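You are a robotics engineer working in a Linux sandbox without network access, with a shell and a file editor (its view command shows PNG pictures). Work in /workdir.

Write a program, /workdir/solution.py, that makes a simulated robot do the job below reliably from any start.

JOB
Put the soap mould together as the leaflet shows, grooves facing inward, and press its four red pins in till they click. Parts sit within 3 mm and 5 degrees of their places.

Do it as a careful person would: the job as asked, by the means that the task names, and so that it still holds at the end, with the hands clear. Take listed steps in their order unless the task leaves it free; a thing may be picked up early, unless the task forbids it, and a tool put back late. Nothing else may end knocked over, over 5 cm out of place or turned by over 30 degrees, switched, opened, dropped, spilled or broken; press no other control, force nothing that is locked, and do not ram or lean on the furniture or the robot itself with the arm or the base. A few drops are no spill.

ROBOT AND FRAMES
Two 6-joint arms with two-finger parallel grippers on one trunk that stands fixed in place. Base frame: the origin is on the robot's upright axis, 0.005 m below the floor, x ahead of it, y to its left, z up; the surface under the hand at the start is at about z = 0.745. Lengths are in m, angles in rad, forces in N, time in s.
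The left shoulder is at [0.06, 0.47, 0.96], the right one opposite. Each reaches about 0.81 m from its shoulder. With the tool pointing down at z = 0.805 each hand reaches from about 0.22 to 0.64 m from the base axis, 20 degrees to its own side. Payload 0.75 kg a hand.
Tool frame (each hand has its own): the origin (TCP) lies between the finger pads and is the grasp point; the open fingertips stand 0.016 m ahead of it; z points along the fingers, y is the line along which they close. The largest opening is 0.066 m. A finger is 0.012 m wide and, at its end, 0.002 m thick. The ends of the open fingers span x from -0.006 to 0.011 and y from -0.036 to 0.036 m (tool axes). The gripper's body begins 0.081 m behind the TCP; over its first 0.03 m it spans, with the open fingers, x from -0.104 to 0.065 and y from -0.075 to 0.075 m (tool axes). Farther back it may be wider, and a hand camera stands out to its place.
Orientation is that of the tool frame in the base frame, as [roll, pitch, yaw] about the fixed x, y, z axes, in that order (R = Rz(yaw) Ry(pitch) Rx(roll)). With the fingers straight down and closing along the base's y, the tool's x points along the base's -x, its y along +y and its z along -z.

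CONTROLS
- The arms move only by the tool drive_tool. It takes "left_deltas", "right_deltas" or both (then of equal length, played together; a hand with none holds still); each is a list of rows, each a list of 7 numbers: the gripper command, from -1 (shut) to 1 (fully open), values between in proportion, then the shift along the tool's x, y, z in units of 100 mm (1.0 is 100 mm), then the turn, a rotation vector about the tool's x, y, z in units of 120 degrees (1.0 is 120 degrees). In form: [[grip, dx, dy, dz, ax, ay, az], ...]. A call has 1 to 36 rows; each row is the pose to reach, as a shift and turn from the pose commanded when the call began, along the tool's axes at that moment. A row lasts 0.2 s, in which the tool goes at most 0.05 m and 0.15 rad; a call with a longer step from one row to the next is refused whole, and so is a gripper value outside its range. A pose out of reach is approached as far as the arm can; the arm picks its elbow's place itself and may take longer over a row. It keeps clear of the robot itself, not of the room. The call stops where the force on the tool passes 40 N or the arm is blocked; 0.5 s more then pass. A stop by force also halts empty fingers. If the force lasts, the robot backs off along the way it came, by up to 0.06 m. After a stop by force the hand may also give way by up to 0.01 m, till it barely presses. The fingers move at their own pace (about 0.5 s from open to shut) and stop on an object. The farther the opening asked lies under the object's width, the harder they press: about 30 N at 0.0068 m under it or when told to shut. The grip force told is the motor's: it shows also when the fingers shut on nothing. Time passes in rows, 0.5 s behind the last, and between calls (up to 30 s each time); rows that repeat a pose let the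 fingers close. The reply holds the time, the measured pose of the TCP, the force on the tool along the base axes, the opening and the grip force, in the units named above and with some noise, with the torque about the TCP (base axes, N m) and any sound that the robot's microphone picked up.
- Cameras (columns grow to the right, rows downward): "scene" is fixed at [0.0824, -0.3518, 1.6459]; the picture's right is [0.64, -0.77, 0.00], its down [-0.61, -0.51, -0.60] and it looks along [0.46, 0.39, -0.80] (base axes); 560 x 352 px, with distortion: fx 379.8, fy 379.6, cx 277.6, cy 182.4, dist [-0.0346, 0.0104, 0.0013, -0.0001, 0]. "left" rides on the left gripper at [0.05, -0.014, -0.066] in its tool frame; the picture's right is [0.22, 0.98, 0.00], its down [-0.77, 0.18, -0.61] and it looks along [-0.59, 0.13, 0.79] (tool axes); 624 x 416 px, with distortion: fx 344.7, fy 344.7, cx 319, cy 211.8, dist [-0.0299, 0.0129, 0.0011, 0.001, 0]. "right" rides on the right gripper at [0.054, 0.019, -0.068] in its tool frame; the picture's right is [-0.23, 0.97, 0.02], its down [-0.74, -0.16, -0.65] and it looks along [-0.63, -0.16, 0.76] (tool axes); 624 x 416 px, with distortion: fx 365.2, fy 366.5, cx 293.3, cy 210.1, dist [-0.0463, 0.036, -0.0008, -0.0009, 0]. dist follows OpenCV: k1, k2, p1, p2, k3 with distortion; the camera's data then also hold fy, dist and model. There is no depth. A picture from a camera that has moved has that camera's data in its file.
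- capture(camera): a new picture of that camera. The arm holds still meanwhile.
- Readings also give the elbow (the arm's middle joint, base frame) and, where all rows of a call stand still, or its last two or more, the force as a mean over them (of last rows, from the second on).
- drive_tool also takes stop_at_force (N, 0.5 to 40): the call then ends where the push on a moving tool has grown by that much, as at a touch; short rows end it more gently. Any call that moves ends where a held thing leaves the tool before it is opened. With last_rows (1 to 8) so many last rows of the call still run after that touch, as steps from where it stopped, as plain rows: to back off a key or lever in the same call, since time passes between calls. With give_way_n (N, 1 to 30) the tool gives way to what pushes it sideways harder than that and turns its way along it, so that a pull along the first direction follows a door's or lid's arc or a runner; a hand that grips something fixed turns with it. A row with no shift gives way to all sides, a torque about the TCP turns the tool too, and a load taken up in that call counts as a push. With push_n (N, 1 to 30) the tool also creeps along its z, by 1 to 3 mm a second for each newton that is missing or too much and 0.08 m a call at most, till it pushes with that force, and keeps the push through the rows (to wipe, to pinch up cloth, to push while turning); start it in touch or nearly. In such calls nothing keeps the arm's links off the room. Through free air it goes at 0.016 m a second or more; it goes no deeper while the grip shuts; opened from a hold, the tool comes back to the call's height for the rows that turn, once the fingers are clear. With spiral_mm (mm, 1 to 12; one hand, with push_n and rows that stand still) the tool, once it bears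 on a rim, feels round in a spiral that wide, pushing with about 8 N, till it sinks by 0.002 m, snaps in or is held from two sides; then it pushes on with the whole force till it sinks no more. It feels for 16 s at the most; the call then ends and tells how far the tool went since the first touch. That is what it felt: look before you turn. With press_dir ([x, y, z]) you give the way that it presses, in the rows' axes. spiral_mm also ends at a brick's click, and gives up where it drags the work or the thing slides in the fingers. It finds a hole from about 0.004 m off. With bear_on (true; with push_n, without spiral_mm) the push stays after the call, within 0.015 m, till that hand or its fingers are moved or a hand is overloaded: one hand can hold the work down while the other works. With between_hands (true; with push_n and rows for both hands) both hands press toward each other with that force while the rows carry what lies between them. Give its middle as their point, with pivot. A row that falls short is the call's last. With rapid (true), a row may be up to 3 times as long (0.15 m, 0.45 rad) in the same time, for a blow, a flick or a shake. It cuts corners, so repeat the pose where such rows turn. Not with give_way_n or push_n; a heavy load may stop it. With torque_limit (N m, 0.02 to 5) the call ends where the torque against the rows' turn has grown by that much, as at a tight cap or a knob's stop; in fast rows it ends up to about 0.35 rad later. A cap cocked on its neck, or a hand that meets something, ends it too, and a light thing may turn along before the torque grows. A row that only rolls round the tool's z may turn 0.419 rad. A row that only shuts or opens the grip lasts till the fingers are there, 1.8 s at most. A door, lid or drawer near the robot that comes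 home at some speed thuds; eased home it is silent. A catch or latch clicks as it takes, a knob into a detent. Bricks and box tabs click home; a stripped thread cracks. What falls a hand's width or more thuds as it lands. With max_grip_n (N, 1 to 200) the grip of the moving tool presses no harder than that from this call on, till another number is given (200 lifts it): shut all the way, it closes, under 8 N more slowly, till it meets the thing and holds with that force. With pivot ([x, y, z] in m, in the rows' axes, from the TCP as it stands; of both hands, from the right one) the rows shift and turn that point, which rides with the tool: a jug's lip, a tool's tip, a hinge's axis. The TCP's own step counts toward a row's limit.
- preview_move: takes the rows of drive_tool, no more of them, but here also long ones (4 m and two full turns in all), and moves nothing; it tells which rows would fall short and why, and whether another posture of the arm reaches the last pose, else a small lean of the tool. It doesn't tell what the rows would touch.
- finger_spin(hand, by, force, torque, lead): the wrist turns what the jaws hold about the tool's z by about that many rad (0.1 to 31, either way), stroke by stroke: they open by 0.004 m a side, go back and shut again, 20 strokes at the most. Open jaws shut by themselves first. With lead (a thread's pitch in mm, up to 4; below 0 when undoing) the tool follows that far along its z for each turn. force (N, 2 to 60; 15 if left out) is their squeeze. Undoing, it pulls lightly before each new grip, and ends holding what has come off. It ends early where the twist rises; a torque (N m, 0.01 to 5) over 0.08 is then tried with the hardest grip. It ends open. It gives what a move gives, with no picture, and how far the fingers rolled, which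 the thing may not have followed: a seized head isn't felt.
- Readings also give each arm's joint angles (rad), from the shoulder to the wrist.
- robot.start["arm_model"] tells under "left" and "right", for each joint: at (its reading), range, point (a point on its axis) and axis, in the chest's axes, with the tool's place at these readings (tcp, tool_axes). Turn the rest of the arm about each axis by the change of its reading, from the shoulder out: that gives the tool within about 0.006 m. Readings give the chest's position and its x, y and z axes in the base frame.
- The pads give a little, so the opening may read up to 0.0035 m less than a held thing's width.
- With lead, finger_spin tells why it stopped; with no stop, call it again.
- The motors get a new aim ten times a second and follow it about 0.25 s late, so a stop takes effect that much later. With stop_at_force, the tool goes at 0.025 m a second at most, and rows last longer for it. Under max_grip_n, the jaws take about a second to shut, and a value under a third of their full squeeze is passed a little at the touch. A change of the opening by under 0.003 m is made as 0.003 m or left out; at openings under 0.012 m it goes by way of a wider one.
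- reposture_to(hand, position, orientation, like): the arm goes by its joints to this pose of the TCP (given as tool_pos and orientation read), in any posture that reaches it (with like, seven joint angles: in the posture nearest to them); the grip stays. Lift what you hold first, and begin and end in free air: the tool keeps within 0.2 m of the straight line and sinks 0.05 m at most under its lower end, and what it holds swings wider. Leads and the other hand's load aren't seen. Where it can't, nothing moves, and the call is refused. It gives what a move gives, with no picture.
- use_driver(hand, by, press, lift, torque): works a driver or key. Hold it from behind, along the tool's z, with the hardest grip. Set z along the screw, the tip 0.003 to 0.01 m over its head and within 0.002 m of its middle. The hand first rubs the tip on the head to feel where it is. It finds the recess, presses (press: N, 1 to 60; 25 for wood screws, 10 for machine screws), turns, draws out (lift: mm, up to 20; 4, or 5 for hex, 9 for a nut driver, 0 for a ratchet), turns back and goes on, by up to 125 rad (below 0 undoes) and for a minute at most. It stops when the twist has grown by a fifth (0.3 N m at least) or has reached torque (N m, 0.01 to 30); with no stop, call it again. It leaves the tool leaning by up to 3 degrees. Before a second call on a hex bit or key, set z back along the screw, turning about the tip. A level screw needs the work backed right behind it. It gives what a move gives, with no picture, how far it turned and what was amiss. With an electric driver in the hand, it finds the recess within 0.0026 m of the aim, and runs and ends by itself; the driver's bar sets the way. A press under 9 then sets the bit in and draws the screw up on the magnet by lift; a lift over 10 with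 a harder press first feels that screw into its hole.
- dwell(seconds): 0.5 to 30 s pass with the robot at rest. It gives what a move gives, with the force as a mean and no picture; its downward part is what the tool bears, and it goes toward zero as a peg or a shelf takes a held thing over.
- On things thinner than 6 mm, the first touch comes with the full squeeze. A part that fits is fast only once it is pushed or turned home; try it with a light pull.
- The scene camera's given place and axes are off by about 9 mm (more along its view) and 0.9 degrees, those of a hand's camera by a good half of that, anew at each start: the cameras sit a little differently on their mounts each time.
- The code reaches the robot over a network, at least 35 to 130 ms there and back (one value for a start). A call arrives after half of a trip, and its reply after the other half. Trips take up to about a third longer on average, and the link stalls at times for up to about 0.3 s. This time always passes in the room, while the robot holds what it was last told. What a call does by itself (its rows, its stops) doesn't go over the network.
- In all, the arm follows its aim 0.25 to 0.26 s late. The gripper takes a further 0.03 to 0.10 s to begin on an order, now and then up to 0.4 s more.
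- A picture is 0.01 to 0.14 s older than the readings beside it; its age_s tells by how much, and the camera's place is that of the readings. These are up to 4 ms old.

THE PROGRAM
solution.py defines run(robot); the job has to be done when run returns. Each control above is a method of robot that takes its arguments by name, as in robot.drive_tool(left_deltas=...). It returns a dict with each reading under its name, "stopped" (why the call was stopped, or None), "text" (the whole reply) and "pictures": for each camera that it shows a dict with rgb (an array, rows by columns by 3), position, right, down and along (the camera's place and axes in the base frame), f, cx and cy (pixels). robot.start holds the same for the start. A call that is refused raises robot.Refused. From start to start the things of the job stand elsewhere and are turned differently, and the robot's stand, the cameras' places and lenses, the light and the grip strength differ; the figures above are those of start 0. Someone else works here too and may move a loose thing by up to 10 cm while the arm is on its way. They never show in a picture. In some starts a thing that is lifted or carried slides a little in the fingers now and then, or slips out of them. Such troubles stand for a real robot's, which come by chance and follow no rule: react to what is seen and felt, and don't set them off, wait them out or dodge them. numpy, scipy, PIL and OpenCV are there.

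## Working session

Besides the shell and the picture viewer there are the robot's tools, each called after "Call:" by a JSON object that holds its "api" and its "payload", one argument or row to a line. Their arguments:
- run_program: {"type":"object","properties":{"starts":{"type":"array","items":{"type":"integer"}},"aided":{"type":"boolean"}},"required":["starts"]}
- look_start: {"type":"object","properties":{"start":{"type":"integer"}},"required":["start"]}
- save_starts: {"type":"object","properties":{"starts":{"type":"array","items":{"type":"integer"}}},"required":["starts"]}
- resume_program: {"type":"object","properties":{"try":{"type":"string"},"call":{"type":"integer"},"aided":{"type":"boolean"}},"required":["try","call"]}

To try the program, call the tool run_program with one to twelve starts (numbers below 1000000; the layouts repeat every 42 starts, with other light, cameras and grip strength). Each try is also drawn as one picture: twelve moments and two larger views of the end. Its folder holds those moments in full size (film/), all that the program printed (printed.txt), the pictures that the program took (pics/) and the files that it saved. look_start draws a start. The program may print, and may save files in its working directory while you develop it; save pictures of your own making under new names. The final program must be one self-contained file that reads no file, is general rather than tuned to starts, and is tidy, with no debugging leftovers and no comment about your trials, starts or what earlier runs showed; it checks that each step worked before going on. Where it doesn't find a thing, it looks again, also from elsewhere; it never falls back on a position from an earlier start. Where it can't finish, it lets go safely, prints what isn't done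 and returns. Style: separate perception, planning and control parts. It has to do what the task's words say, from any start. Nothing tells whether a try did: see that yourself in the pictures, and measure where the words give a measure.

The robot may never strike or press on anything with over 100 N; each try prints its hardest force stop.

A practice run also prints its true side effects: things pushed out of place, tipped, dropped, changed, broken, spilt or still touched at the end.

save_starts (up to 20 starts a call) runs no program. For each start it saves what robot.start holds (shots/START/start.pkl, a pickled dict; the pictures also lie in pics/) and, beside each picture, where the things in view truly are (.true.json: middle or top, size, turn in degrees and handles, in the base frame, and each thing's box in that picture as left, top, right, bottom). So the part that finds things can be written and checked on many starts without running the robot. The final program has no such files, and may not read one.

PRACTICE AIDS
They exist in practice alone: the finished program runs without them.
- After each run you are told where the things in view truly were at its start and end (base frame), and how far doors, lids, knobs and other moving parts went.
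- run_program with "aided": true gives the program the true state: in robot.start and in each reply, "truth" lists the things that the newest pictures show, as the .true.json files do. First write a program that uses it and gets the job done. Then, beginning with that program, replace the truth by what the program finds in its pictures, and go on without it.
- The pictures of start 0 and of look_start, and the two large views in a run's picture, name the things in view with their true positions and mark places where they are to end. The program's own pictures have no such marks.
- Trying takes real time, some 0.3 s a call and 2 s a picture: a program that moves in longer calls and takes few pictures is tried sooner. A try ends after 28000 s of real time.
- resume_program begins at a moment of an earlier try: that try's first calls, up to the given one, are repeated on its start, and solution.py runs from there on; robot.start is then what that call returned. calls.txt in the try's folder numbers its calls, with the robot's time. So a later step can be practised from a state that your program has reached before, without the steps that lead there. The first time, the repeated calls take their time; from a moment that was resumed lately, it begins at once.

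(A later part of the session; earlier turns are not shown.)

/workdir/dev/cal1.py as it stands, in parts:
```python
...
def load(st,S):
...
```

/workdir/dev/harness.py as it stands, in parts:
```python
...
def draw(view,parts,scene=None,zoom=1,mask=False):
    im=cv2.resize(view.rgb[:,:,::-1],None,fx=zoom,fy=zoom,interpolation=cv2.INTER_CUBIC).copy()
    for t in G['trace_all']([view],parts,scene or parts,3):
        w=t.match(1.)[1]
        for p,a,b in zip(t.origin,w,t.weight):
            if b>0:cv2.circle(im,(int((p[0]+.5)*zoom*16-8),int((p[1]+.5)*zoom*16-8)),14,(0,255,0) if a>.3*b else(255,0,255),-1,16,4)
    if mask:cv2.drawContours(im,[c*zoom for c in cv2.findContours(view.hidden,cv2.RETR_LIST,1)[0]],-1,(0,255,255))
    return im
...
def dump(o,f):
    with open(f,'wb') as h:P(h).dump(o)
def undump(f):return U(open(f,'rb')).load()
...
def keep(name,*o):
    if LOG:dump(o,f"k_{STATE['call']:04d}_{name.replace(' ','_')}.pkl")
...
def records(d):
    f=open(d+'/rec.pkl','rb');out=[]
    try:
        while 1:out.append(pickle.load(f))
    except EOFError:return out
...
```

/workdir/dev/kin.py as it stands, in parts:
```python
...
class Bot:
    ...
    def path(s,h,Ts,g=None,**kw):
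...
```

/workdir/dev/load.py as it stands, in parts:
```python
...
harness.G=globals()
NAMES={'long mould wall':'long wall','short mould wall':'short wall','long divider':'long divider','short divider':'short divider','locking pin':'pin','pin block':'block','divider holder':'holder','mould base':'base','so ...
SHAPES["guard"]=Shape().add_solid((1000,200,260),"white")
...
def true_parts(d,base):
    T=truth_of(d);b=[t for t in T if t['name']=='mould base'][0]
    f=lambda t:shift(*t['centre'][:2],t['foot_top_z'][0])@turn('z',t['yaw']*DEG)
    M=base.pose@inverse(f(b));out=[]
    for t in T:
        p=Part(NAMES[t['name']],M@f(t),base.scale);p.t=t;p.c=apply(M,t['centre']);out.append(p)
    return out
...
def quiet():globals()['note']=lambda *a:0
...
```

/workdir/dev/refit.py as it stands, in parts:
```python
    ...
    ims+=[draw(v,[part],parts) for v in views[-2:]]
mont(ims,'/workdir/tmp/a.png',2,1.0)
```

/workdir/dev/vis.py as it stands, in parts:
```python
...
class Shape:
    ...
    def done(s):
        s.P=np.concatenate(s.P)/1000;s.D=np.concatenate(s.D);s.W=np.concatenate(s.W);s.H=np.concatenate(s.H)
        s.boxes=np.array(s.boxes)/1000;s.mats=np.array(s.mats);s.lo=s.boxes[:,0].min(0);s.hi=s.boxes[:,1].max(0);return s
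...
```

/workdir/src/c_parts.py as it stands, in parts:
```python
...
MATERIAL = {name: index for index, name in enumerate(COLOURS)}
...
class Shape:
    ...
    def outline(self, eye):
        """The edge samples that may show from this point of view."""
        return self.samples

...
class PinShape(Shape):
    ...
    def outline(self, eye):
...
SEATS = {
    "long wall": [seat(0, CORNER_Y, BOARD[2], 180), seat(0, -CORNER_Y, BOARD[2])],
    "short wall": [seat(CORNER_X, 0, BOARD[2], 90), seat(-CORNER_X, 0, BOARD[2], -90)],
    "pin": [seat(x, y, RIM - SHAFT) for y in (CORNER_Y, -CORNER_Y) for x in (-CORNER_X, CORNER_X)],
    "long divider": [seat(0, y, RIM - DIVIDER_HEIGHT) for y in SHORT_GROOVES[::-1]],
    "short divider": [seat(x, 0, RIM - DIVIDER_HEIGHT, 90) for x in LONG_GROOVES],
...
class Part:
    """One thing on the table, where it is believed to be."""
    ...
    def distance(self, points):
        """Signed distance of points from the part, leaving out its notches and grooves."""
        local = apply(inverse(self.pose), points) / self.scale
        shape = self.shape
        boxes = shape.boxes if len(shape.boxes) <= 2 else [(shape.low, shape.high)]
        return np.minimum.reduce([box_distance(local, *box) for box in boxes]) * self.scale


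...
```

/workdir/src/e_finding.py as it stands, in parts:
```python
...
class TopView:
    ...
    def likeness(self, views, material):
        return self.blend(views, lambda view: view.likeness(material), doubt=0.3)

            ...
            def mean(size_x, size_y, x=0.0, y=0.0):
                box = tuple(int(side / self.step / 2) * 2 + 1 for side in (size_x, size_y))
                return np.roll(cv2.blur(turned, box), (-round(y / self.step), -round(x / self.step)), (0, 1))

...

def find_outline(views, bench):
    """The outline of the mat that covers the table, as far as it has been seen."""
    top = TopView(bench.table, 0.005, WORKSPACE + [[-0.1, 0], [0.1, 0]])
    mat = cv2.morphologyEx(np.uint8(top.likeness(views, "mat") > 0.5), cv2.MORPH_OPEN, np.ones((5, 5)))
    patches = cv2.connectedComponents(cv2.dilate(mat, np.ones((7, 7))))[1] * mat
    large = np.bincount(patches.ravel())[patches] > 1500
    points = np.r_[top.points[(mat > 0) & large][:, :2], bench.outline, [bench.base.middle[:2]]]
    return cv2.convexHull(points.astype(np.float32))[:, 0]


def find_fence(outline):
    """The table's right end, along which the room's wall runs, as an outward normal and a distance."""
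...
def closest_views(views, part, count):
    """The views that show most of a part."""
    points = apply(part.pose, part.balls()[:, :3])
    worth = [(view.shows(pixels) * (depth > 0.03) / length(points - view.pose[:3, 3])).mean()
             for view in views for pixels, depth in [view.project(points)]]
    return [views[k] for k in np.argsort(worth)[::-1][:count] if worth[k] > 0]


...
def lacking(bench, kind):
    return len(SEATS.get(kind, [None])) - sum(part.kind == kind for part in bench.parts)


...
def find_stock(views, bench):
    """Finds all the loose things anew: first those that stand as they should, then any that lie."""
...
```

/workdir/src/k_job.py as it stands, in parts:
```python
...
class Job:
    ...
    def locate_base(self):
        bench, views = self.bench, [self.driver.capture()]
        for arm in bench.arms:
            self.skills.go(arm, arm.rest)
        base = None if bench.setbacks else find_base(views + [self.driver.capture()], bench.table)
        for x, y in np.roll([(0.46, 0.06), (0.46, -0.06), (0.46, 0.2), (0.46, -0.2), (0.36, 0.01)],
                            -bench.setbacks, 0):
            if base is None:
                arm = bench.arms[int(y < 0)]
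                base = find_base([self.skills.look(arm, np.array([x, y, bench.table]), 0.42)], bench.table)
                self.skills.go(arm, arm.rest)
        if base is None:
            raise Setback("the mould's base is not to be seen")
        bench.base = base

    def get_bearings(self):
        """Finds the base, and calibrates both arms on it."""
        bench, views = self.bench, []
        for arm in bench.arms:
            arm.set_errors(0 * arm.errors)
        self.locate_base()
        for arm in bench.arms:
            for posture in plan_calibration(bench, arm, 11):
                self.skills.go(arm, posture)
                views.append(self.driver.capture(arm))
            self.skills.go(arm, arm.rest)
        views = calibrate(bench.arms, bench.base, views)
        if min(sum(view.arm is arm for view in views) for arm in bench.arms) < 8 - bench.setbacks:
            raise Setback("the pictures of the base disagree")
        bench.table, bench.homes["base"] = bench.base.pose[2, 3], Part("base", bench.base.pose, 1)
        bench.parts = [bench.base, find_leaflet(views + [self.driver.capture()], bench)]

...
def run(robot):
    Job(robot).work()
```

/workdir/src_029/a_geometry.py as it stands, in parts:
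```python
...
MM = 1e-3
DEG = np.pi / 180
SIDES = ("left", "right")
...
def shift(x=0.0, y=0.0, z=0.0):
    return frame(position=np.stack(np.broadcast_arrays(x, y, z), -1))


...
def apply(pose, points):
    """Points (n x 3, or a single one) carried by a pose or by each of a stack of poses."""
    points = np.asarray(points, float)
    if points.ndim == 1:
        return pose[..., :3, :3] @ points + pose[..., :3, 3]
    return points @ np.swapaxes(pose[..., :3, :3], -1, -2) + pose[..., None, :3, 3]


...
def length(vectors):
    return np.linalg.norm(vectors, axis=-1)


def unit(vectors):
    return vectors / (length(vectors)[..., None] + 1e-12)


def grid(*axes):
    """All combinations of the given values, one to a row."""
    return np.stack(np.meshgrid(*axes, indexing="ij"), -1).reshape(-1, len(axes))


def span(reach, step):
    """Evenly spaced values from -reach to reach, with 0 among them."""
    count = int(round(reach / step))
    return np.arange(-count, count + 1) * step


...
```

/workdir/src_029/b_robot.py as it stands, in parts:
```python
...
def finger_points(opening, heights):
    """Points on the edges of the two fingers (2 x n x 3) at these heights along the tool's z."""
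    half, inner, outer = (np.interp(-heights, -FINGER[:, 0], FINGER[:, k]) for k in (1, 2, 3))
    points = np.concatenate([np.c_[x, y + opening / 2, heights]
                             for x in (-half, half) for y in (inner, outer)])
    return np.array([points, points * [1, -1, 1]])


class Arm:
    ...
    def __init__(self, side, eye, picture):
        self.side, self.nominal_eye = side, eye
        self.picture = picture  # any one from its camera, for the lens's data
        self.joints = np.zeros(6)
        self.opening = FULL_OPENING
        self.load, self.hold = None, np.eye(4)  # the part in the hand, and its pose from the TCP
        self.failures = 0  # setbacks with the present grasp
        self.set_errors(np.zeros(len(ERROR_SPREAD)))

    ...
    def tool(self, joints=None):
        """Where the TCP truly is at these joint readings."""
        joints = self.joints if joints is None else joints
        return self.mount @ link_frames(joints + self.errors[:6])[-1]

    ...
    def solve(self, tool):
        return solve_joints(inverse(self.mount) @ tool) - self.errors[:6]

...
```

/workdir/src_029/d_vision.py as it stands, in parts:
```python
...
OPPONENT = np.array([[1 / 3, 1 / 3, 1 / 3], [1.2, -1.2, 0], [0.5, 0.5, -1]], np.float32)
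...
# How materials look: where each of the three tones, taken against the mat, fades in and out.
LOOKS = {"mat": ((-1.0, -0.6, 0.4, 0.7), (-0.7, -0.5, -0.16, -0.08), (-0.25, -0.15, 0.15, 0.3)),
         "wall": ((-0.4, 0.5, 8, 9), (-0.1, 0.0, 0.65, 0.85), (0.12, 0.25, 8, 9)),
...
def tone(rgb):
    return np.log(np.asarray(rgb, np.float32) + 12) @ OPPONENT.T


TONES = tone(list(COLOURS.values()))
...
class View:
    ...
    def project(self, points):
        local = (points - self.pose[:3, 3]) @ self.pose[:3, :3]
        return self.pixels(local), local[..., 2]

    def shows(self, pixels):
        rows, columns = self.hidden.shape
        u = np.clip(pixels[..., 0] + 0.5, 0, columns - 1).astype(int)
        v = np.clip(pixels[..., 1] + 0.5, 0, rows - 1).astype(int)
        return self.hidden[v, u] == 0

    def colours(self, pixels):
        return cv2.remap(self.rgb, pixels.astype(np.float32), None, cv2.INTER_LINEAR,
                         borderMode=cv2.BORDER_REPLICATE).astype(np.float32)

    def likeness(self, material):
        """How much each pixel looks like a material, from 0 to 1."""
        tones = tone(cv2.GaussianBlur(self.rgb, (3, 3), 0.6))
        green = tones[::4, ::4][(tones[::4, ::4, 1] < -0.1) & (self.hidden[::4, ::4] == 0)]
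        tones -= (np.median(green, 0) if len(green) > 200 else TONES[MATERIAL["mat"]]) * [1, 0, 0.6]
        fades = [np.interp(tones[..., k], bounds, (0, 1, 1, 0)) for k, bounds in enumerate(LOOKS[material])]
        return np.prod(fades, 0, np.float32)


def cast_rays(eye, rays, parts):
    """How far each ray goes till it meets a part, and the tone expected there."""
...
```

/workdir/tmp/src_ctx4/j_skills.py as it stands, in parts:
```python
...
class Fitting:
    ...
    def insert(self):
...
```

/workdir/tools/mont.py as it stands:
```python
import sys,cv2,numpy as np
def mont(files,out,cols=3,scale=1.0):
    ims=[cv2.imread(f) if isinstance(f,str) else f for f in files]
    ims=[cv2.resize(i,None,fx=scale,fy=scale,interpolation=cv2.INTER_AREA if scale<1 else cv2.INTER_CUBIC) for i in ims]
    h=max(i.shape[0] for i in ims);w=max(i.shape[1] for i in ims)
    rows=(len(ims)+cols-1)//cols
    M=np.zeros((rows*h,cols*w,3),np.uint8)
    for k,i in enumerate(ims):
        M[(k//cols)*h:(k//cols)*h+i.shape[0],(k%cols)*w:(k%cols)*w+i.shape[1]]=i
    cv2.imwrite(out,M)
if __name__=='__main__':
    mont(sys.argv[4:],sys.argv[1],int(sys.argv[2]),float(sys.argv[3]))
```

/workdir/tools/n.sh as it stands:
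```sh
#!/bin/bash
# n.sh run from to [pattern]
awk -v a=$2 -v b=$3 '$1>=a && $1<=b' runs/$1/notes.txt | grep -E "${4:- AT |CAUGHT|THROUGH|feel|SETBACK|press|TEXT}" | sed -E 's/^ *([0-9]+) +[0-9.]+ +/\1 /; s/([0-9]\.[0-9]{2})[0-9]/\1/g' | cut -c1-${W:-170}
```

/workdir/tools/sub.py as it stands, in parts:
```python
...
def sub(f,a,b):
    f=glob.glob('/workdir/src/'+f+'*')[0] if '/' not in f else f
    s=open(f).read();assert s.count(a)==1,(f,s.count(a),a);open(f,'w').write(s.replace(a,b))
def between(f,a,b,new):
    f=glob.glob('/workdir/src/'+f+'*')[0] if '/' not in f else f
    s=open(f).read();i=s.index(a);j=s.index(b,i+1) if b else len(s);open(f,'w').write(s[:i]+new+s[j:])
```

```bash
cd /workdir && export OPENBLAS_NUM_THREADS=1 && W=130 tools/n.sh 033_start99 0 700 "STOCK|guesses pin|guesses block|costs|follow" | sed -E 's/([0-9])\.[0-9]+/\1/g' | awk '$1<95 || $1>400' | grep -v follow | head -50; ls runs/033_start99/k_0[56]*
```

```text
80 guesses block [25 16 11 10 9 8 6 6 6 6 6 6]
80 guesses pin [56 53 47 37 36 26]
80 STOCK 8 ['pin', 'long divider', 'short divider']
92 guesses block [16 15 14 11 11 11 9 7 6 6 5 5]
92 guesses pin [60 59 57 47 45 37]
92 STOCK 8 ['pin', 'long divider', 'short divider']
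92 costs [6 0 11 0]
405 costs [4 5 4 4 1 5 1 1]
415 costs [0 9 0 1 4 5 4 4]
465 costs [5 4 4]
474 costs [9 4 4]
480 costs [5 0 0]
489 costs [10 0 0]
534 costs []
550 guesses block [35 32 30 10 10 10 8 5 4 4 4 4]
550 guesses pin [18 17 17 10 9 9 9 8 2 -0 -1 -5]
550 STOCK 9 ['pin', 'long divider', 'short divider']
562 guesses block [10 9 9 8 8 7 6 6 5 5 5 5]
562 guesses pin [15 10 10 10 9 9 8 8 8 7 7 4]
562 STOCK 8 ['pin', 'long divider', 'short divider']
562 costs []
578 guesses block [23 22 17 17 17 17 16 15 14 8 4 3]
578 guesses pin [26 25 22 21 20 20 20 19 19 19 18 18]
578 STOCK 8 ['pin', 'long divider', 'short divider']
598 guesses block [24 17 14 14 10 9 9 8 8 8 8 7]
598 guesses pin [30 29 29 27 26 26 19 18 16 16 14 11]
598 STOCK 15 ['pin', 'short divider']
598 costs [5 1]
632 guesses block [25 24 22 21 20 19 17 16 16 14 11 11]
632 guesses pin [29 24 24 23 23 22 21 13 10 10 9 9]
632 STOCK 15 ['pin']
652 guesses block [25 23 20 17 15 13 13 12 10 9 9 8]
652 guesses pin [30 25 24 23 23 21 12 12 11 11 10 10]
652 STOCK 15 ['pin', 'short divider']
652 costs [6 6]
runs/033_start99/k_0504_watch.pkl
runs/033_start99/k_0509_watch.pkl
runs/033_start99/k_0523_placed.pkl
runs/033_start99/k_0550_stock.pkl
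runs/033_start99/k_0562_stock.pkl
runs/033_start99/k_0578_stock.pkl
runs/033_start99/k_0598_stock.pkl
runs/033_start99/k_0600_part.pkl
runs/033_start99/k_0602_part.pkl
runs/033_start99/k_0632_stock.pkl
runs/033_start99/k_0652_stock.pkl
runs/033_start99/k_0654_part.pkl
runs/033_start99/k_0656_part.pkl
```

```bash
cd /workdir && export OPENBLAS_NUM_THREADS=1 && cat > tmp/s.py <<'E'
import sys;sys.path.insert(0,'dev')
from load import *
views,B=undump('runs/033_start99/k_0080_stock.pkl')
ims=[]
for v in [views[i] for i in (0,2,6,8)]:
    ims+= [v.rgb,np.repeat(np.uint8(255*v.likeness('mat'))[...,None],3,2)]
mont(ims,'tmp/a.png',4,0.5)
print(find_outline(views,B).T)
for v in views:
    t=tone(cv2.GaussianBlur(v.rgb,(3,3),.6));g=t[::4,::4][(t[::4,::4,1]<-.1)&(v.hidden[::4,::4]==0)]
    print(v.arm.side,len(g),np.median(g,0))
E
python tmp/s.py
```

```text
[[ 0.95  0.94  0.93  0.55  0.42  0.38  0.38  0.32  0.28  0.27  0.27  0.43  0.92  0.95]
 [ 0.54  0.55  0.55  0.64  0.68  0.68  0.67  0.44  0.28  0.22  0.18 -0.05  0.09  0.39]]
left 3306 [ 4.5  -0.15  0.05]
left 5285 [ 4.63 -0.17  0.05]
left 8746 [ 4.64 -0.17  0.05]
left 7614 [ 4.65 -0.17  0.05]
left 9143 [ 4.62 -0.18  0.05]
left 5111 [ 4.72 -0.19  0.05]
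right 1447 [ 4.66 -0.12  0.01]
right 2032 [ 4.62 -0.12  0.01]
right 1656 [ 4.76 -0.11  0.01]
right 2495 [ 4.81 -0.12  0.01]
right 2175 [ 4.93 -0.11  0.02]
right 910 [ 4.92 -0.11  0.01]
```

View /workdir/tmp/a.png

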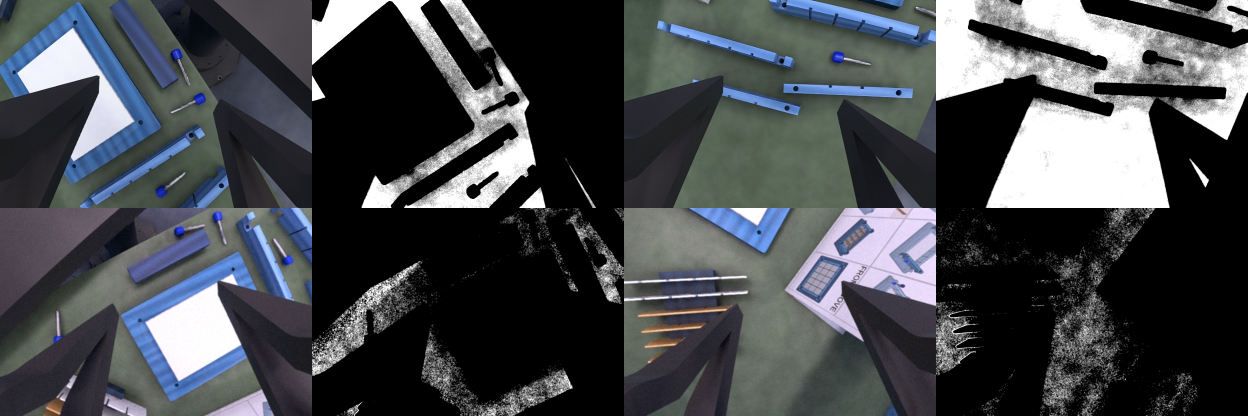

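```bash
cd /workdir && export OPENBLAS_NUM_THREADS=1 && cat > dev/colours.py <<'E'
exec(open('/workdir/dev/load.py').read())
out={}
for d in sorted(glob.glob('runs/0[23]*_start*')):
    s=int(d.split('start')[1])
    fs=sorted(glob.glob(d+'/k_*_stock.pkl'));cks=sorted(glob.glob(d+'/ck_*step0.pkl'))
    if s in out or not fs or len(cks)<2:continue
    try:views,_=undump(fs[0]);B=undump(cks[1]).bench
    except Exception as e:print(d,e);continue
    out[s]={}
    for side in SIDES:
        acc={}
        for v in views:
            if v.arm.side!=side:continue
            px=grid(np.arange(4,620,5.),np.arange(4,412,5.));px=px[v.shows(px)]
            rays=unit(np.c_[(px-v.centre)/v.focal,np.ones(len(px))])@v.pose[:3,:3].T;eye=v.pose[:3,3]
            reach,t=cast_rays(eye,rays,[p for p in B.parts if p.kind!='leaflet'])
            P=eye+rays*((B.table-eye[2])/rays[:,2])[:,None]
            T=tone(cv2.GaussianBlur(v.rgb,(3,3),.6)[px[:,1].astype(int),px[:,0].astype(int)])
            for m in ('mat','wall','board','white','blue','red','block'):
                k=length(t[:,1:]-TONES[MATERIAL[m],1:])<1e-3
                if m=='mat':k&=(rays[:,2]<0)&(P[:,0]>.3)&(P[:,0]<.6)&(abs(P[:,1])<.35)
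                acc.setdefault(m,[]).append(T[k])
        out[s][side]={m:np.median(np.vstack(a),0) if sum(map(len,a))>10 else np.full(3,np.nan) for m,a in acc.items()}
pickle.dump(out,open('tmp/colours.pkl','wb'))
print(len(out))
M=('mat','wall','board','white','blue','red','block')
X={m:np.array([out[s][c][m] for s in out for c in SIDES]) for m in M}
for m in M:print(m,'nominal',TONES[MATERIAL[m]],'mean',np.nanmean(X[m],0),'sd',np.nanstd(X[m],0),'min',np.nanmin(X[m],0),'max',np.nanmax(X[m],0))
for ref in ('white','board','mat'):
    print(ref,[(m,np.nanstd(X[m]-X[ref],0)) for m in M if m!=ref])
print('left-right',[(m,np.nanstd(X[m][::2]-X[m][1::2],0)) for m in ('mat','white','board')])
print(out[99])
E
python dev/colours.py 2>&1 | sed 's/array//g; s/, dtype=float32//g'
```

```text
28
mat nominal [ 4.82 -0.42  0.09] mean [ 4.76 -0.24  0.01] sd [0.18 0.08 0.05] min [ 4.42 -0.39 -0.12] max [ 5.17 -0.07  0.18]
wall nominal [5.15 0.34 0.58] mean [4.92 0.28 0.45] sd [0.25 0.11 0.15] min [ 4.33 -0.2  -0.04] max [5.34 0.51 0.76]
board nominal [4.95 0.41 0.49] mean [4.94 0.35 0.41] sd [0.17 0.09 0.09] min [4.71 0.07 0.26] max [5.43 0.54 0.64]
white nominal [5.51 0.   0.01] mean [ 5.48  0.01 -0.01] sd [0.11 0.04 0.03] min [ 4.91 -0.11 -0.1 ] max [5.59 0.13 0.07]
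blue nominal [ 5.08 -0.57 -0.51] mean [ 4.63 -0.4  -0.35] sd [0.19 0.14 0.12] min [ 4.24 -0.62 -0.55] max [5.07 0.15 0.03]
red nominal [4.62 1.58 0.51] mean [4.67 0.95 0.46] sd [0.17 0.22 0.19] min [ 4.26 -0.05  0.12] max [5.03 1.51 1.16]
block nominal [4.65 0.35 0.37] mean [4.74 0.31 0.29] sd [0.16 0.07 0.07] min [4.42 0.16 0.16] max [5.15 0.49 0.44]
white [('mat', ([0.21, 0.07, 0.04])), ('wall', ([0.23, 0.1 , 0.14])), ('board', ([0.19, 0.07, 0.08])), ('blue', ([0.21, 0.13, 0.11])), ('red', ([0.19, 0.22, 0.19])), ('block', ([0.19, 0.06, 0.06]))]
board [('mat', ([0.12, 0.08, 0.1 ])), ('wall', ([0.26, 0.1 , 0.16])), ('white', ([0.19, 0.07, 0.08])), ('blue', ([0.17, 0.14, 0.16])), ('red', ([0.1 , 0.21, 0.18])), ('block', ([0.11, 0.06, 0.08]))]
mat [('wall', ([0.3 , 0.12, 0.14])), ('board', ([0.12, 0.08, 0.1 ])), ('white', ([0.21, 0.07, 0.04])), ('blue', ([0.18, 0.14, 0.12])), ('red', ([0.11, 0.22, 0.2 ])), ('block', ([0.12, 0.07, 0.07]))]
left-right [('mat', ([0.19, 0.08, 0.06])), ('white', ([0.14, 0.07, 0.05])), ('board', ([0.17, 0.08, 0.07]))]
{'left': {'mat': ([ 4.6 , -0.15,  0.05]), 'wall': ([5.01, 0.43, 0.47]), 'board': ([4.77, 0.47, 0.63]), 'white': ([5.55, 0.05, 0.03]), 'blue': ([nan, nan, nan]), 'red': ([4.26, 1.24, 0.87]), 'block': ([nan, nan, nan])}, 'right': {'mat': ([ 4.81, -0.07,  0.  ]), 'wall': ([4.76, 0.51, 0.47]), 'board': ([4.98, 0.5 , 0.54]), 'white': ([5.58, 0.  , 0.  ]), 'blue': ([nan, nan, nan]), 'red': ([4.71, 0.73, 0.45]), 'block': ([nan, nan, nan])}}
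```

```bash
cd /workdir && export OPENBLAS_NUM_THREADS=1 && cat tools/sub.py && cat > tmp/e.py <<'E'
exec(open('tools/sub.py').read())
sub('b_','''        self.picture = picture  # any one from its camera, for the lens's data
''','''        self.picture = picture  # any one from its camera, for the lens's data
        self.pallor = 0.0  # by how much the mat falls short of a clear green in that camera
''')
sub('d_','''        tones = tone(cv2.GaussianBlur(self.rgb, (3, 3), 0.6))
        green = tones[::4, ::4][(tones[::4, ::4, 1] < -0.1) & (self.hidden[::4, ::4] == 0)]
        tones -= (np.median(green, 0) if len(green) > 200 else TONES[MATERIAL["mat"]]) * [1, 0, 0.6]
''','''        tones = tone(cv2.GaussianBlur(self.rgb, (0, 0), 2 if material == "mat" else 0.6))
        pallor = self.arm.pallor if self.arm else 0
        green = tones[::4, ::4][(tones[::4, ::4, 1] < pallor - 0.1) & (self.hidden[::4, ::4] == 0)]
        tones -= (np.median(green, 0) if len(green) > 200 else TONES[MATERIAL["mat"]]) * [1, 0, 0.6]
        tones[..., 1] -= pallor * (1 if material == "mat" else 0.3)
''')
sub('e_','''def find_outline(views, bench):''','''def find_pallor(views, base):
    """By how much the mat round the base falls short of a clear green in one camera's views."""
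    points, tones = apply(base.pose, grid(span(0.2, 0.01), span(0.17, 0.01), [0])), []
    for view in views:
        pixels = view.project(points[base.distance(points) > 0.02])[0]
        colours = np.mean([view.colours((pixels + step)[None])[0] for step in grid(*[span(2, 2)] * 2)], 0)
        tones += list(tone(colours[view.shows(pixels)]))
    redness = [red for _, red, yellow in tones if abs(yellow) < 0.28]
    return max(np.quantile(redness, 0.3) + 0.22, 0) if redness else 0


def find_outline(views, bench):''')
sub('k_','''        bench.table, bench.homes["base"] = bench.base.pose[2, 3], Part("base", bench.base.pose, 1)
''','''        for arm in bench.arms:
            arm.pallor = find_pallor([view for view in views if view.arm is arm], bench.base)
        keep("calibrated", views, bench)  #DBG
        bench.table, bench.homes["base"] = bench.base.pose[2, 3], Part("base", bench.base.pose, 1)
''')
E
python tmp/e.py; echo "Arm.pallor=0" >> dev/load.py; grep -n "def keep" -A12 dev/harness.py | head -30; cat > dev/t_cast.py <<'E'
# t_cast.py gains run... : stock with synthetic casts
exec(open('/workdir/dev/load.py').read())
quiet()
for d in sys.argv[2:]:
    for spec in sys.argv[1].split('/'):
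        rg,yb,sat=map(float,spec.split(','))
        views,B=undump(sorted(glob.glob(d+'/k_*_stock.pkl'))[0])
        g=np.exp(np.linalg.solve(OPPONENT,[0,rg,yb])*1.1)
        for v in views:
            x=v.rgb.astype(float);m=x.mean(2,keepdims=True);x=m+(x-m)*sat
            v.rgb=np.uint8(np.clip(np.where(v.rgb.min(2,keepdims=True)>252,255,x*g),0,255))
        for a in B.arms:a.pallor=find_pallor([v for v in views if v.arm is a],B.base)
        B.outline=find_outline(views,B);t=time.time();find_stock(views,B)
        print(d[5:],spec,'pallor',np.array([a.pallor for a in B.arms]),'area %.3f'%cv2.contourArea(B.outline),'fence %.3f'%find_fence(B.outline)[1],len(B.parts),[k for k in (*SEATS,'block') if lacking(B,k)],'minq %.2f'%min(p.quality for p in B.parts),'%.0fs'%(time.time()-t),flush=True)
E
python dev/t_cast.py 0,0,1/0.08,0,0.85/-0.2,0,1/0,0.12,1/0,-0.2,1 runs/033_start99 & python dev/t_cast.py 0,0,1/0.15,0,0.75/-0.15,0,1.2/0,0.14,1/0,-0.14,1 runs/033_start84 > tmp/o; wait; cat tmp/o
```

```text
import glob
def sub(f,a,b):
    f=glob.glob('/workdir/src/'+f+'*')[0] if '/' not in f else f
    s=open(f).read();assert s.count(a)==1,(f,s.count(a),a);open(f,'w').write(s.replace(a,b))
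def between(f,a,b,new):
    f=glob.glob('/workdir/src/'+f+'*')[0] if '/' not in f else f
    s=open(f).read();i=s.index(a);j=s.index(b,i+1) if b else len(s);open(f,'w').write(s[:i]+new+s[j:])
30:def keep(name,*o):
31-    if LOG:dump(o,f"k_{STATE['call']:04d}_{name.replace(' ','_')}.pkl")
32-class Recorder:
33-    def __init__(s,robot):s.robot=robot;s.start=robot.start;s.Refused=robot.Refused;s.f=open('rec.pkl','wb');s.put('start',{},robot.start)
34-    def put(s,n,kw,r):
35-        r=dict(r);r['pictures']={c:{k:v for k,v in p.items() if k!='rgb'} for c,p in r.get('pictures',{}).items()}
36-        pickle.dump((STATE['call'],n,kw,r),s.f);s.f.flush()
37-    def __getattr__(s,n):
38-        def call(**kw):
39-            try:r=getattr(s.robot,n)(**kw)
40-            except Exception as e:note('REFUSED',e);raise
41-            STATE['call']+=1;STATE['time']=r.get('time',STATE['time']);STATE['truth']=r.get('truth');s.put(n,kw,r)
42-            if n!='capture':
033_start99 0,0,1 pallor [0.06 0.12] area 0.961 fence 0.720 18 [] minq 0.35 19s
033_start99 0.08,0,0.85 pallor [0.16 0.22] area 0.962 fence 0.720 17 ['block'] minq 0.50 19s
033_start99 -0.2,0,1 pallor [0 0] area 0.966 fence 0.720 17 ['block'] minq 0.51 18s
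033_start99 0,0.12,1 pallor [0.06 0.12] area 0.961 fence 0.720 17 ['block'] minq 0.51 16s
033_start99 0,-0.2,1 pallor [0.07 0.12] area 0.962 fence 0.720 18 [] minq 0.36 15s
033_start84 0,0,1 pallor [0 0] area 0.921 fence 0.636 18 [] minq 0.50 20s
033_start84 0.15,0,0.75 pallor [0.08 0.13] area 0.916 fence 0.634 16 ['long divider', 'short divider'] minq 0.48 27s
033_start84 -0.15,0,1.2 pallor [0 0] area 0.469 fence 0.637 14 ['long wall', 'short wall'] minq 0.38 28s
033_start84 0,0.14,1 pallor [0 0] area 0.921 fence 0.635 18 [] minq 0.49 18s
033_start84 0,-0.14,1 pallor [0 0] area 0.921 fence 0.636 18 [] minq 0.51 17s
```

```bash
cd /workdir && export OPENBLAS_NUM_THREADS=1 && cat > tmp/s.py <<'E'
exec(open('/workdir/dev/load.py').read())
out=pickle.load(open('tmp/colours.pkl','rb'));done=set();R=[]
for d in sorted(glob.glob('runs/0[23]*_start*')):
    s=int(d.split('start')[1]);fs=sorted(glob.glob(d+'/k_*_stock.pkl'))
    if s in done or s not in out or not fs:continue
    done.add(s);views,B=undump(fs[0])
    for a in B.arms:
        T=[];W=[]
        for v in views:
            if v.arm is not a:continue
            P=finger_points(v.postures[a][1],np.linspace(-.04,0,9)).reshape(2,4,-1,3).mean(1).reshape(-1,3)
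            px=v.project(apply(a.tool(v.joints),P))[0];px=px[(px>3).all(1)&(px<(620,412)).all(1)]
            T+=list(np.log(v.colours(px[None])[0]+1)@OPPONENT.T)
        R.append(np.r_[s,np.mean(T,0),out[s][a.side]['mat'],out[s][a.side]['board'],out[s][a.side]['white']])
R=np.array(R);D=R[::2]-R[1::2]
print('finger mean',R[:,1:4].mean(0),'sd',R[:,1:4].std(0))
for n,k in (('mat',4),('board',7),('white',10)):
    for c in (1,2):
        for nm,X in (('diff',D),('abs',R-R.mean(0))):
            b=np.polyfit(X[:,1+c],X[:,k+c],1);print(n,c,nm,'slope %.2f sd %.3f -> %.3f'%(b[0],X[:,k+c].std(),(X[:,k+c]-np.polyval(b,X[:,1+c])).std()),end=' | ')
        print()
E
python tmp/s.py
```

```text
finger mean [3.76 0.12 0.09] sd [0.21 0.1  0.11]
mat 1 diff slope 0.48 sd 0.076 -> 0.046 | mat 1 abs slope 0.40 sd 0.081 -> 0.071 | 
mat 2 diff slope 0.22 sd 0.063 -> 0.057 | mat 2 abs slope 0.09 sd 0.053 -> 0.052 | 
board 1 diff slope 0.52 sd 0.081 -> 0.047 | board 1 abs slope 0.42 sd 0.086 -> 0.075 | 
board 2 diff slope 0.31 sd 0.074 -> 0.065 | board 2 abs slope 0.13 sd 0.089 -> 0.088 | 
white 1 diff slope 0.37 sd 0.065 -> 0.046 | white 1 abs slope 0.23 sd 0.044 -> 0.038 | 
white 2 diff slope 0.16 sd 0.053 -> 0.050 | white 2 abs slope 0.07 sd 0.033 -> 0.032 | 
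```

```bash
cd /workdir && export OPENBLAS_NUM_THREADS=1 && cat > tmp/e.py <<'E'
exec(open('tools/sub.py').read())
sub('b_','''        self.pallor = 0.0  # by how much the mat falls short of a clear green in that camera
''','''        self.tint = 0.0  # how much redder than usual the mat looks in that camera
''')
between('d_','''        pallor = self.arm.pallor''','''        fades = [np.interp''','''        tint = self.arm.tint if self.arm else 0
        tones[..., 1] -= tint / 2  # as likely the camera's as the mat's own
        pallor = max(tint / 2 - 0.02, 0)
        green = tones[::4, ::4][(tones[::4, ::4, 1] < pallor - 0.1) & (self.hidden[::4, ::4] == 0)]
        tones -= (np.median(green, 0) if len(green) > 200 else TONES[MATERIAL["mat"]]) * [1, 0, 0.6]
        tones[..., 1] -= pallor * (material == "mat")
''')
sub('d_','(-0.7, -0.5, -0.16, -0.08)','(-9, -8, -0.16, -0.08)')
sub('e_','''def find_pallor(views, base):
    """By how much the mat round the base falls short of a clear green in one camera's views."""''','''def find_tint(views, base):
    """How much redder than usual the mat round the base looks in one camera's views."""''')
sub('e_','''max(np.quantile(redness, 0.3) + 0.22, 0) if redness else 0''','''np.quantile(redness, 0.3) + 0.26 if redness else 0''')
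sub('k_','arm.pallor = find_pallor','arm.tint = find_tint')
E
python tmp/e.py; sed -i 's/pallor/tint/g' dev/load.py dev/t_cast.py;  python dev/t_cast.py 0,0,1/0.08,0,0.85 runs/033_start{99,101,85,87,88,89} & (python dev/t_cast.py 0.15,0,0.75/-0.15,0,1.2 runs/033_start84; python dev/t_cast.py 0,0,1/-0.1,0.08,1.1 runs/033_start{91,93,95,97,98}) > tmp/o; wait; cat tmp/o
```

```text
033_start99 0,0,1 tint [0.1  0.16] area 0.962 fence 0.720 18 [] minq 0.35 19s
033_start99 0.08,0,0.85 tint [0.2  0.26] area 0.963 fence 0.720 17 ['block'] minq 0.50 16s
033_start101 0,0,1 tint [0.12 0.08] area 0.947 fence 0.754 18 [] minq 0.54 14s
033_start101 0.08,0,0.85 tint [0.22 0.18] area 0.948 fence 0.754 18 [] minq 0.53 18s
033_start85 0,0,1 tint [0.07 0.09] area 0.881 fence 0.630 18 [] minq 0.56 17s
033_start85 0.08,0,0.85 tint [0.18 0.2 ] area 0.882 fence 0.630 16 ['long wall', 'short wall'] minq 0.55 30s
033_start87 0,0,1 tint [0.06 0.05] area 0.857 fence 0.731 18 [] minq 0.48 16s
033_start87 0.08,0,0.85 tint [0.17 0.17] area 0.858 fence 0.732 18 [] minq 0.46 16s
033_start88 0,0,1 tint [ 0.09 -0.08] area 0.897 fence 0.637 18 [] minq 0.57 16s
033_start88 0.08,0,0.85 tint [0.2  0.05] area 0.897 fence 0.637 18 [] minq 0.56 17s
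033_start89 0,0,1 tint [0.07 0.01] area 0.902 fence 0.619 18 [] minq 0.59 17s
033_start89 0.08,0,0.85 tint [0.18 0.13] area 0.903 fence 0.609 18 [] minq 0.56 16s
033_start84 0.15,0,0.75 tint [0.12 0.17] area 0.918 fence 0.635 18 [] minq 0.48 17s
033_start84 -0.15,0,1.2 tint [-0.37 -0.28] area 0.922 fence 0.636 18 [] minq 0.51 15s
033_start91 0,0,1 tint [0.09 0.11] area 0.917 fence 0.640 18 [] minq 0.54 18s
033_start91 -0.1,0.08,1.1 tint [-0.02 -0.01] area 0.917 fence 0.631 18 [] minq 0.55 16s
033_start93 0,0,1 tint [-0.06 -0.14] area 0.885 fence 0.730 18 [] minq 0.59 14s
033_start93 -0.1,0.08,1.1 tint [-0.19 -0.28] area 0.885 fence 0.730 18 [] minq 0.57 15s
033_start95 0,0,1 tint [ 0.03 -0.01] area 0.924 fence 0.678 18 [] minq 0.45 16s
033_start95 -0.1,0.08,1.1 tint [-0.04 -0.13] area 0.925 fence 0.685 18 [] minq 0.46 17s
033_start97 0,0,1 tint [0.03 0.07] area 0.892 fence 0.669 18 [] minq 0.50 17s
033_start97 -0.1,0.08,1.1 tint [-0.1  -0.05] area 0.895 fence 0.670 18 [] minq 0.50 17s
033_start98 0,0,1 tint [-0.1   0.05] area 0.846 fence 0.617 18 [] minq 0.52 18s
033_start98 -0.1,0.08,1.1 tint [-0.23 -0.07] area 0.847 fence 0.617 18 [] minq 0.53 18s
```

```bash
cd /workdir && export OPENBLAS_NUM_THREADS=1 && cat > tmp/s.py <<'E'
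import sys;sys.path.insert(0,'dev')
from load import *
views,B=undump(sorted(glob.glob('runs/033_start85/k_*_stock.pkl'))[0])
ims=[]
for v in [views[i] for i in (1,2,3,4)]:
    ims+= [v.rgb[...,::-1],np.repeat(np.uint8(255*v.likeness('wall'))[...,None],3,2)]
mont(ims,'tmp/a.png',4,0.5)
E
python tmp/s.py; W=100 tools/n.sh 033_start85 0 110 "guesses|STOCK" | sed -E 's/([0-9])\.[0-9]+/\1/g'
```

```text
79 guesses long wall [63 61 61 57 56 54 53 50 35 34 34 33]
79 guesses long divider [74 67 62 62 57 57 48 47 43 42 42 36]
79 guesses block [80 53 24 22 21 21 21 20 20 19 19 18]
79 guesses  []
79 guesses  []
79 guesses pin [67 66 64 64 63 63 62 57 52 52 52 39]
79 STOCK 18 []
```

View /workdir/tmp/a.png

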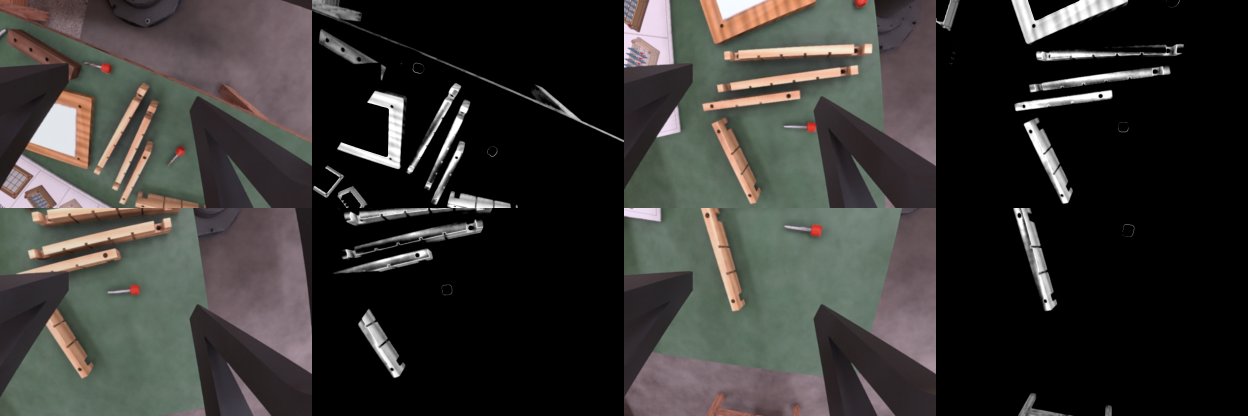

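```bash
cd /workdir && export OPENBLAS_NUM_THREADS=1 && cat > tmp/e.py <<'E'
exec(open('tools/sub.py').read())
sub('d_','''        tones[..., 1] -= pallor * (material == "mat")
''','''        tones[..., 1] -= pallor * (material == "mat")
        tones[self.rgb[..., 0] > 244, 1:] += 0.13 * (material == "wall")  # overexposed wood looks pale
''')
E
python tmp/e.py; cat > dev/t_drop.py <<'E'
# t_drop.py stockpickles : find_stock against the truth
exec(open('/workdir/dev/load.py').read())
if not os.environ.get('V'):quiet()
def now_truth(d,call):
    T=[];R=[(c,n,r) for c,n,kw,r in records(d) if c<=call]
    caps=[(c,r) for c,n,r in R if n=='capture'][-12:]
    for c,r in caps:
        for t in r.get('truth') or []:
            if not any(k['name']==t['name'] and length(np.subtract(k['centre'],t['centre']))<.003 for k in T):T.append(t)
    return T
ims=[]
for f in sys.argv[1:]:
    views,B=undump(f);d=os.path.dirname(f);T=now_truth(d,int(f.split('k_')[1][:4]))
    if B.outline is None:B.outline=np.empty((0,2))
    B.outline=B.outline.reshape(-1,2)
    for a in B.arms:a.tint=find_tint([v for v in views if v.arm is a],B.base)
    B.outline=find_outline(views,B);t0=time.time();find_stock(views,B);dt=time.time()-t0
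    b=[t for t in T if t['name']=='mould base'][0];dz=B.base.pose[:3,3]-np.r_[b['centre'][:2],b['foot_top_z'][0]]
    print(f[5:],len(B.parts),'%.0fs'%dt,end=': ');used=[];odd=[]
    for t in T:
        k=NAMES.get(t['name'])
        if k not in SEATS:continue
        c=np.array(t['centre'])+dz;ps=[p for p in B.parts if p.kind==k]
        p=min(ps,key=lambda p:length(p.middle-c)) if ps else None;e=length(p.middle-c)/MM if p else 999
        if e<8:used.append(p)
        tilt=t.get('tilt',0);foot=(t['foot_top_z'][0]-b['foot_top_z'][0])/MM
        pt=np.arccos(np.clip(p.pose[2,2],-1,1))/DEG if p else 0
        if k!='pin' and (e>6 or 1.5<tilt<88 or abs(pt-tilt)>3 or tilt>80 and 'div' in k) or e>12:
            print('[%s tilt %.0f z %.0f..%.0f -> err %.0f tilt %.0f q %.2f]'%(k,tilt,foot,(t['foot_top_z'][1]-b['foot_top_z'][0])/MM,e,pt,p.quality if p else 0),end=' ');odd.append(Part(k,shift(*c),1))
    print('FALSE',[(p.kind,round(float(p.quality),2)) for p in B.parts if p.kind in SEATS and p.kind!='pin' and p not in used],flush=True)
    if os.environ.get('P'):
        for p in odd:
            v=closest_views(views,p,1)[0];ims.append(draw(v,[q for q in B.loose if q.kind in SEATS],B.parts,1))
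    dump((views,B),'tmp/found_'+f[5:].replace('/','_'))
if ims:mont(ims,os.environ['P'],4,0.6)
E
ls runs/032*/k_*stock.pkl | tr '\n' ' '; grep -h -c STOCK runs/032*/notes.txt | tr '\n' ' '; ls runs/032*/ck_*dropped.pkl | sed 's/ck_/k_/; s/dropped/stock/' > tmp/drops; ls runs/033_start101/k_*stock.pkl;  ls runs/030_start7/k_*stock.pkl
```

```text
runs/032_start42/k_0079_stock.pkl runs/032_start42/k_0103_stock.pkl runs/032_start42/k_0165_stock.pkl runs/032_start42/k_0189_stock.pkl runs/032_start42/k_0241_stock.pkl runs/032_start42/k_0265_stock.pkl runs/032_start43/k_0080_stock.pkl runs/032_start43/k_0140_stock.pkl runs/032_start43/k_0164_stock.pkl runs/032_start43/k_0211_stock.pkl runs/032_start43/k_0235_stock.pkl runs/032_start46/k_0080_stock.pkl runs/032_start46/k_0139_stock.pkl runs/032_start46/k_0163_stock.pkl runs/032_start46/k_0211_stock.pkl runs/032_start46/k_0235_stock.pkl runs/032_start50/k_0080_stock.pkl runs/032_start50/k_0149_stock.pkl runs/032_start50/k_0179_stock.pkl runs/032_start50/k_0229_stock.pkl runs/032_start50/k_0259_stock.pkl runs/032_start51/k_0079_stock.pkl runs/032_start51/k_0141_stock.pkl runs/032_start51/k_0165_stock.pkl runs/032_start51/k_0214_stock.pkl runs/032_start51/k_0238_stock.pkl runs/032_start53/k_0079_stock.pkl runs/032_start53/k_0138_stock.pkl runs/032_start53/k_0164_stock.pkl runs/032_start53/k_0215_stock.pkl runs/032_start53/k_0241_stock.pkl 6 5 5 5 5 5 runs/033_start101/k_0079_stock.pkl
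runs/033_start101/k_0809_stock.pkl
runs/033_start101/k_0835_stock.pkl
runs/033_start101/k_1056_stock.pkl
runs/033_start101/k_1082_stock.pkl
runs/033_start101/k_1112_stock.pkl
runs/033_start101/k_1138_stock.pkl
runs/033_start101/k_1168_stock.pkl
runs/033_start101/k_1194_stock.pkl
runs/030_start7/k_0079_stock.pkl
runs/030_start7/k_0168_stock.pkl
runs/030_start7/k_0196_stock.pkl
runs/030_start7/k_0226_stock.pkl
runs/030_start7/k_0254_stock.pkl
runs/030_start7/k_0284_stock.pkl
runs/030_start7/k_0312_stock.pkl
```

```bash
cd /workdir && export OPENBLAS_NUM_THREADS=1 && echo runs/033_start101/k_1082_stock.pkl >> tmp/drops; echo runs/030_start7/k_0196_stock.pkl >> tmp/drops; P=tmp/a.png python dev/t_drop.py $(sed -n '1~2p' tmp/drops) > tmp/o1 & P=tmp/b.png python dev/t_drop.py $(sed -n '2~2p' tmp/drops) > tmp/o2; wait; cat tmp/o1 tmp/o2 | sed 's/_stock.pkl//; s/short divider/sd/g; s/long divider/ld/g; s/short wall/sw/g; s/long wall/lw/g'
```

```text
032_start42/k_0189 17 39s: [lw tilt 120 z 0..35 -> err 10 tilt 90 q 0.41] [sd tilt 60 z 17..38 -> err 44 tilt 0 q 0.44] [sd tilt 9 z 9..46 -> err 4 tilt 0 q 0.44] FALSE [('lw', 0.41)]
032_start43/k_0164 17 30s: [sw tilt 90 z 1..16 -> err 123 tilt 0 q 0.75] [lw tilt 180 z 0..42 -> err 233 tilt 0 q 0.73] [sd tilt 9 z 9..46 -> err 2 tilt 1 q 0.37] [sd tilt 90 z 19..22 -> err 35 tilt 1 q 0.37] FALSE [('sw', 0.64), ('lw', 0.42)]
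032_start46/k_0163 17 35s: [lw tilt 180 z 1..42 -> err 1 tilt 0 q 0.53] [sd tilt 9 z 9..46 -> err 4 tilt 0 q 0.38] [sd tilt 61 z 1..52 -> err 54 tilt 0 q 0.38] FALSE []
032_start50/k_0179 16 44s: [lw tilt 90 z 17..32 -> err 280 tilt 0 q 0.67] [sd tilt 90 z 19..21 -> err 26 tilt 0 q 0.52] FALSE []
032_start51/k_0165 17 28s: [sd tilt 90 z 18..21 -> err 27 tilt 0 q 0.42] [sd tilt 9 z 8..45 -> err 3 tilt 0 q 0.42] FALSE []
032_start53/k_0164 18 37s: [lw tilt 101 z 0..23 -> err 4 tilt 90 q 0.54] [sd tilt 90 z 0..3 -> err 88 tilt 0 q 0.61] FALSE [('sd', 0.38)]
033_start101/k_1082 16 24s: [sd tilt 91 z 17..23 -> err 120 tilt 0 q 0.55] FALSE []
032_start42/k_0265 16 40s: [lw tilt 120 z 0..35 -> err 10 tilt 90 q 0.44] [sw tilt 0 z 17..60 -> err 309 tilt 90 q 0.65] [sd tilt 60 z 17..38 -> err 44 tilt 0 q 0.41] [sd tilt 9 z 9..46 -> err 4 tilt 0 q 0.41] FALSE [('lw', 0.44)]
032_start43/k_0235 14 41s: [lw tilt 90 z 17..32 -> err 79 tilt 0 q 0.72] [ld tilt 60 z 17..37 -> err 20 tilt 1 q 0.51] [ld tilt 9 z 9..46 -> err 3 tilt 1 q 0.51] [sd tilt 9 z 9..46 -> err 59 tilt 0 q 0.54] [sd tilt 90 z 19..22 -> err 41 tilt 0 q 0.54] FALSE []
032_start46/k_0235 16 40s: [lw tilt 180 z 1..42 -> err 1 tilt 0 q 0.50] [sw tilt 0 z 17..59 -> err 311 tilt 90 q 0.48] [ld tilt 0 z 19..56 -> err 11 tilt 0 q 0.48] [sd tilt 9 z 9..46 -> err 6 tilt 0 q 0.42] [sd tilt 61 z 0..52 -> err 51 tilt 0 q 0.42] FALSE [('ld', 0.48)]
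032_start50/k_0259 15 49s: [lw tilt 90 z 17..32 -> err 280 tilt 0 q 0.70] [sw tilt 5 z 17..73 -> err 148 tilt 90 q 0.66] [ld tilt 7 z 8..45 -> err 1 tilt 1 q 0.64] [sd tilt 90 z 19..21 -> err 26 tilt 0 q 0.52] FALSE []
032_start51/k_0238 16 36s: [sw tilt 0 z 17..58 -> err 351 tilt 0 q 0.70] [ld tilt 0 z 18..55 -> err 11 tilt 0 q 0.44] [sd tilt 90 z 18..21 -> err 28 tilt 0 q 0.43] [sd tilt 9 z 8..45 -> err 3 tilt 0 q 0.43] FALSE [('ld', 0.44)]
032_start53/k_0241 17 45s: [sw tilt 97 z 13..41 -> err 295 tilt 90 q 0.66] [lw tilt 101 z 0..23 -> err 4 tilt 90 q 0.57] [ld tilt 90 z 0..3 -> err 2 tilt 90 q 0.85] [sd tilt 90 z 0..3 -> err 2 tilt 90 q 0.39] FALSE []
030_start7/k_0196 16 36s: [lw tilt 106 z 9..38 -> err 209 tilt 0 q 0.78] [pin tilt 84 z -750..-714 -> err 761 tilt 83 q 0.49] FALSE []
```

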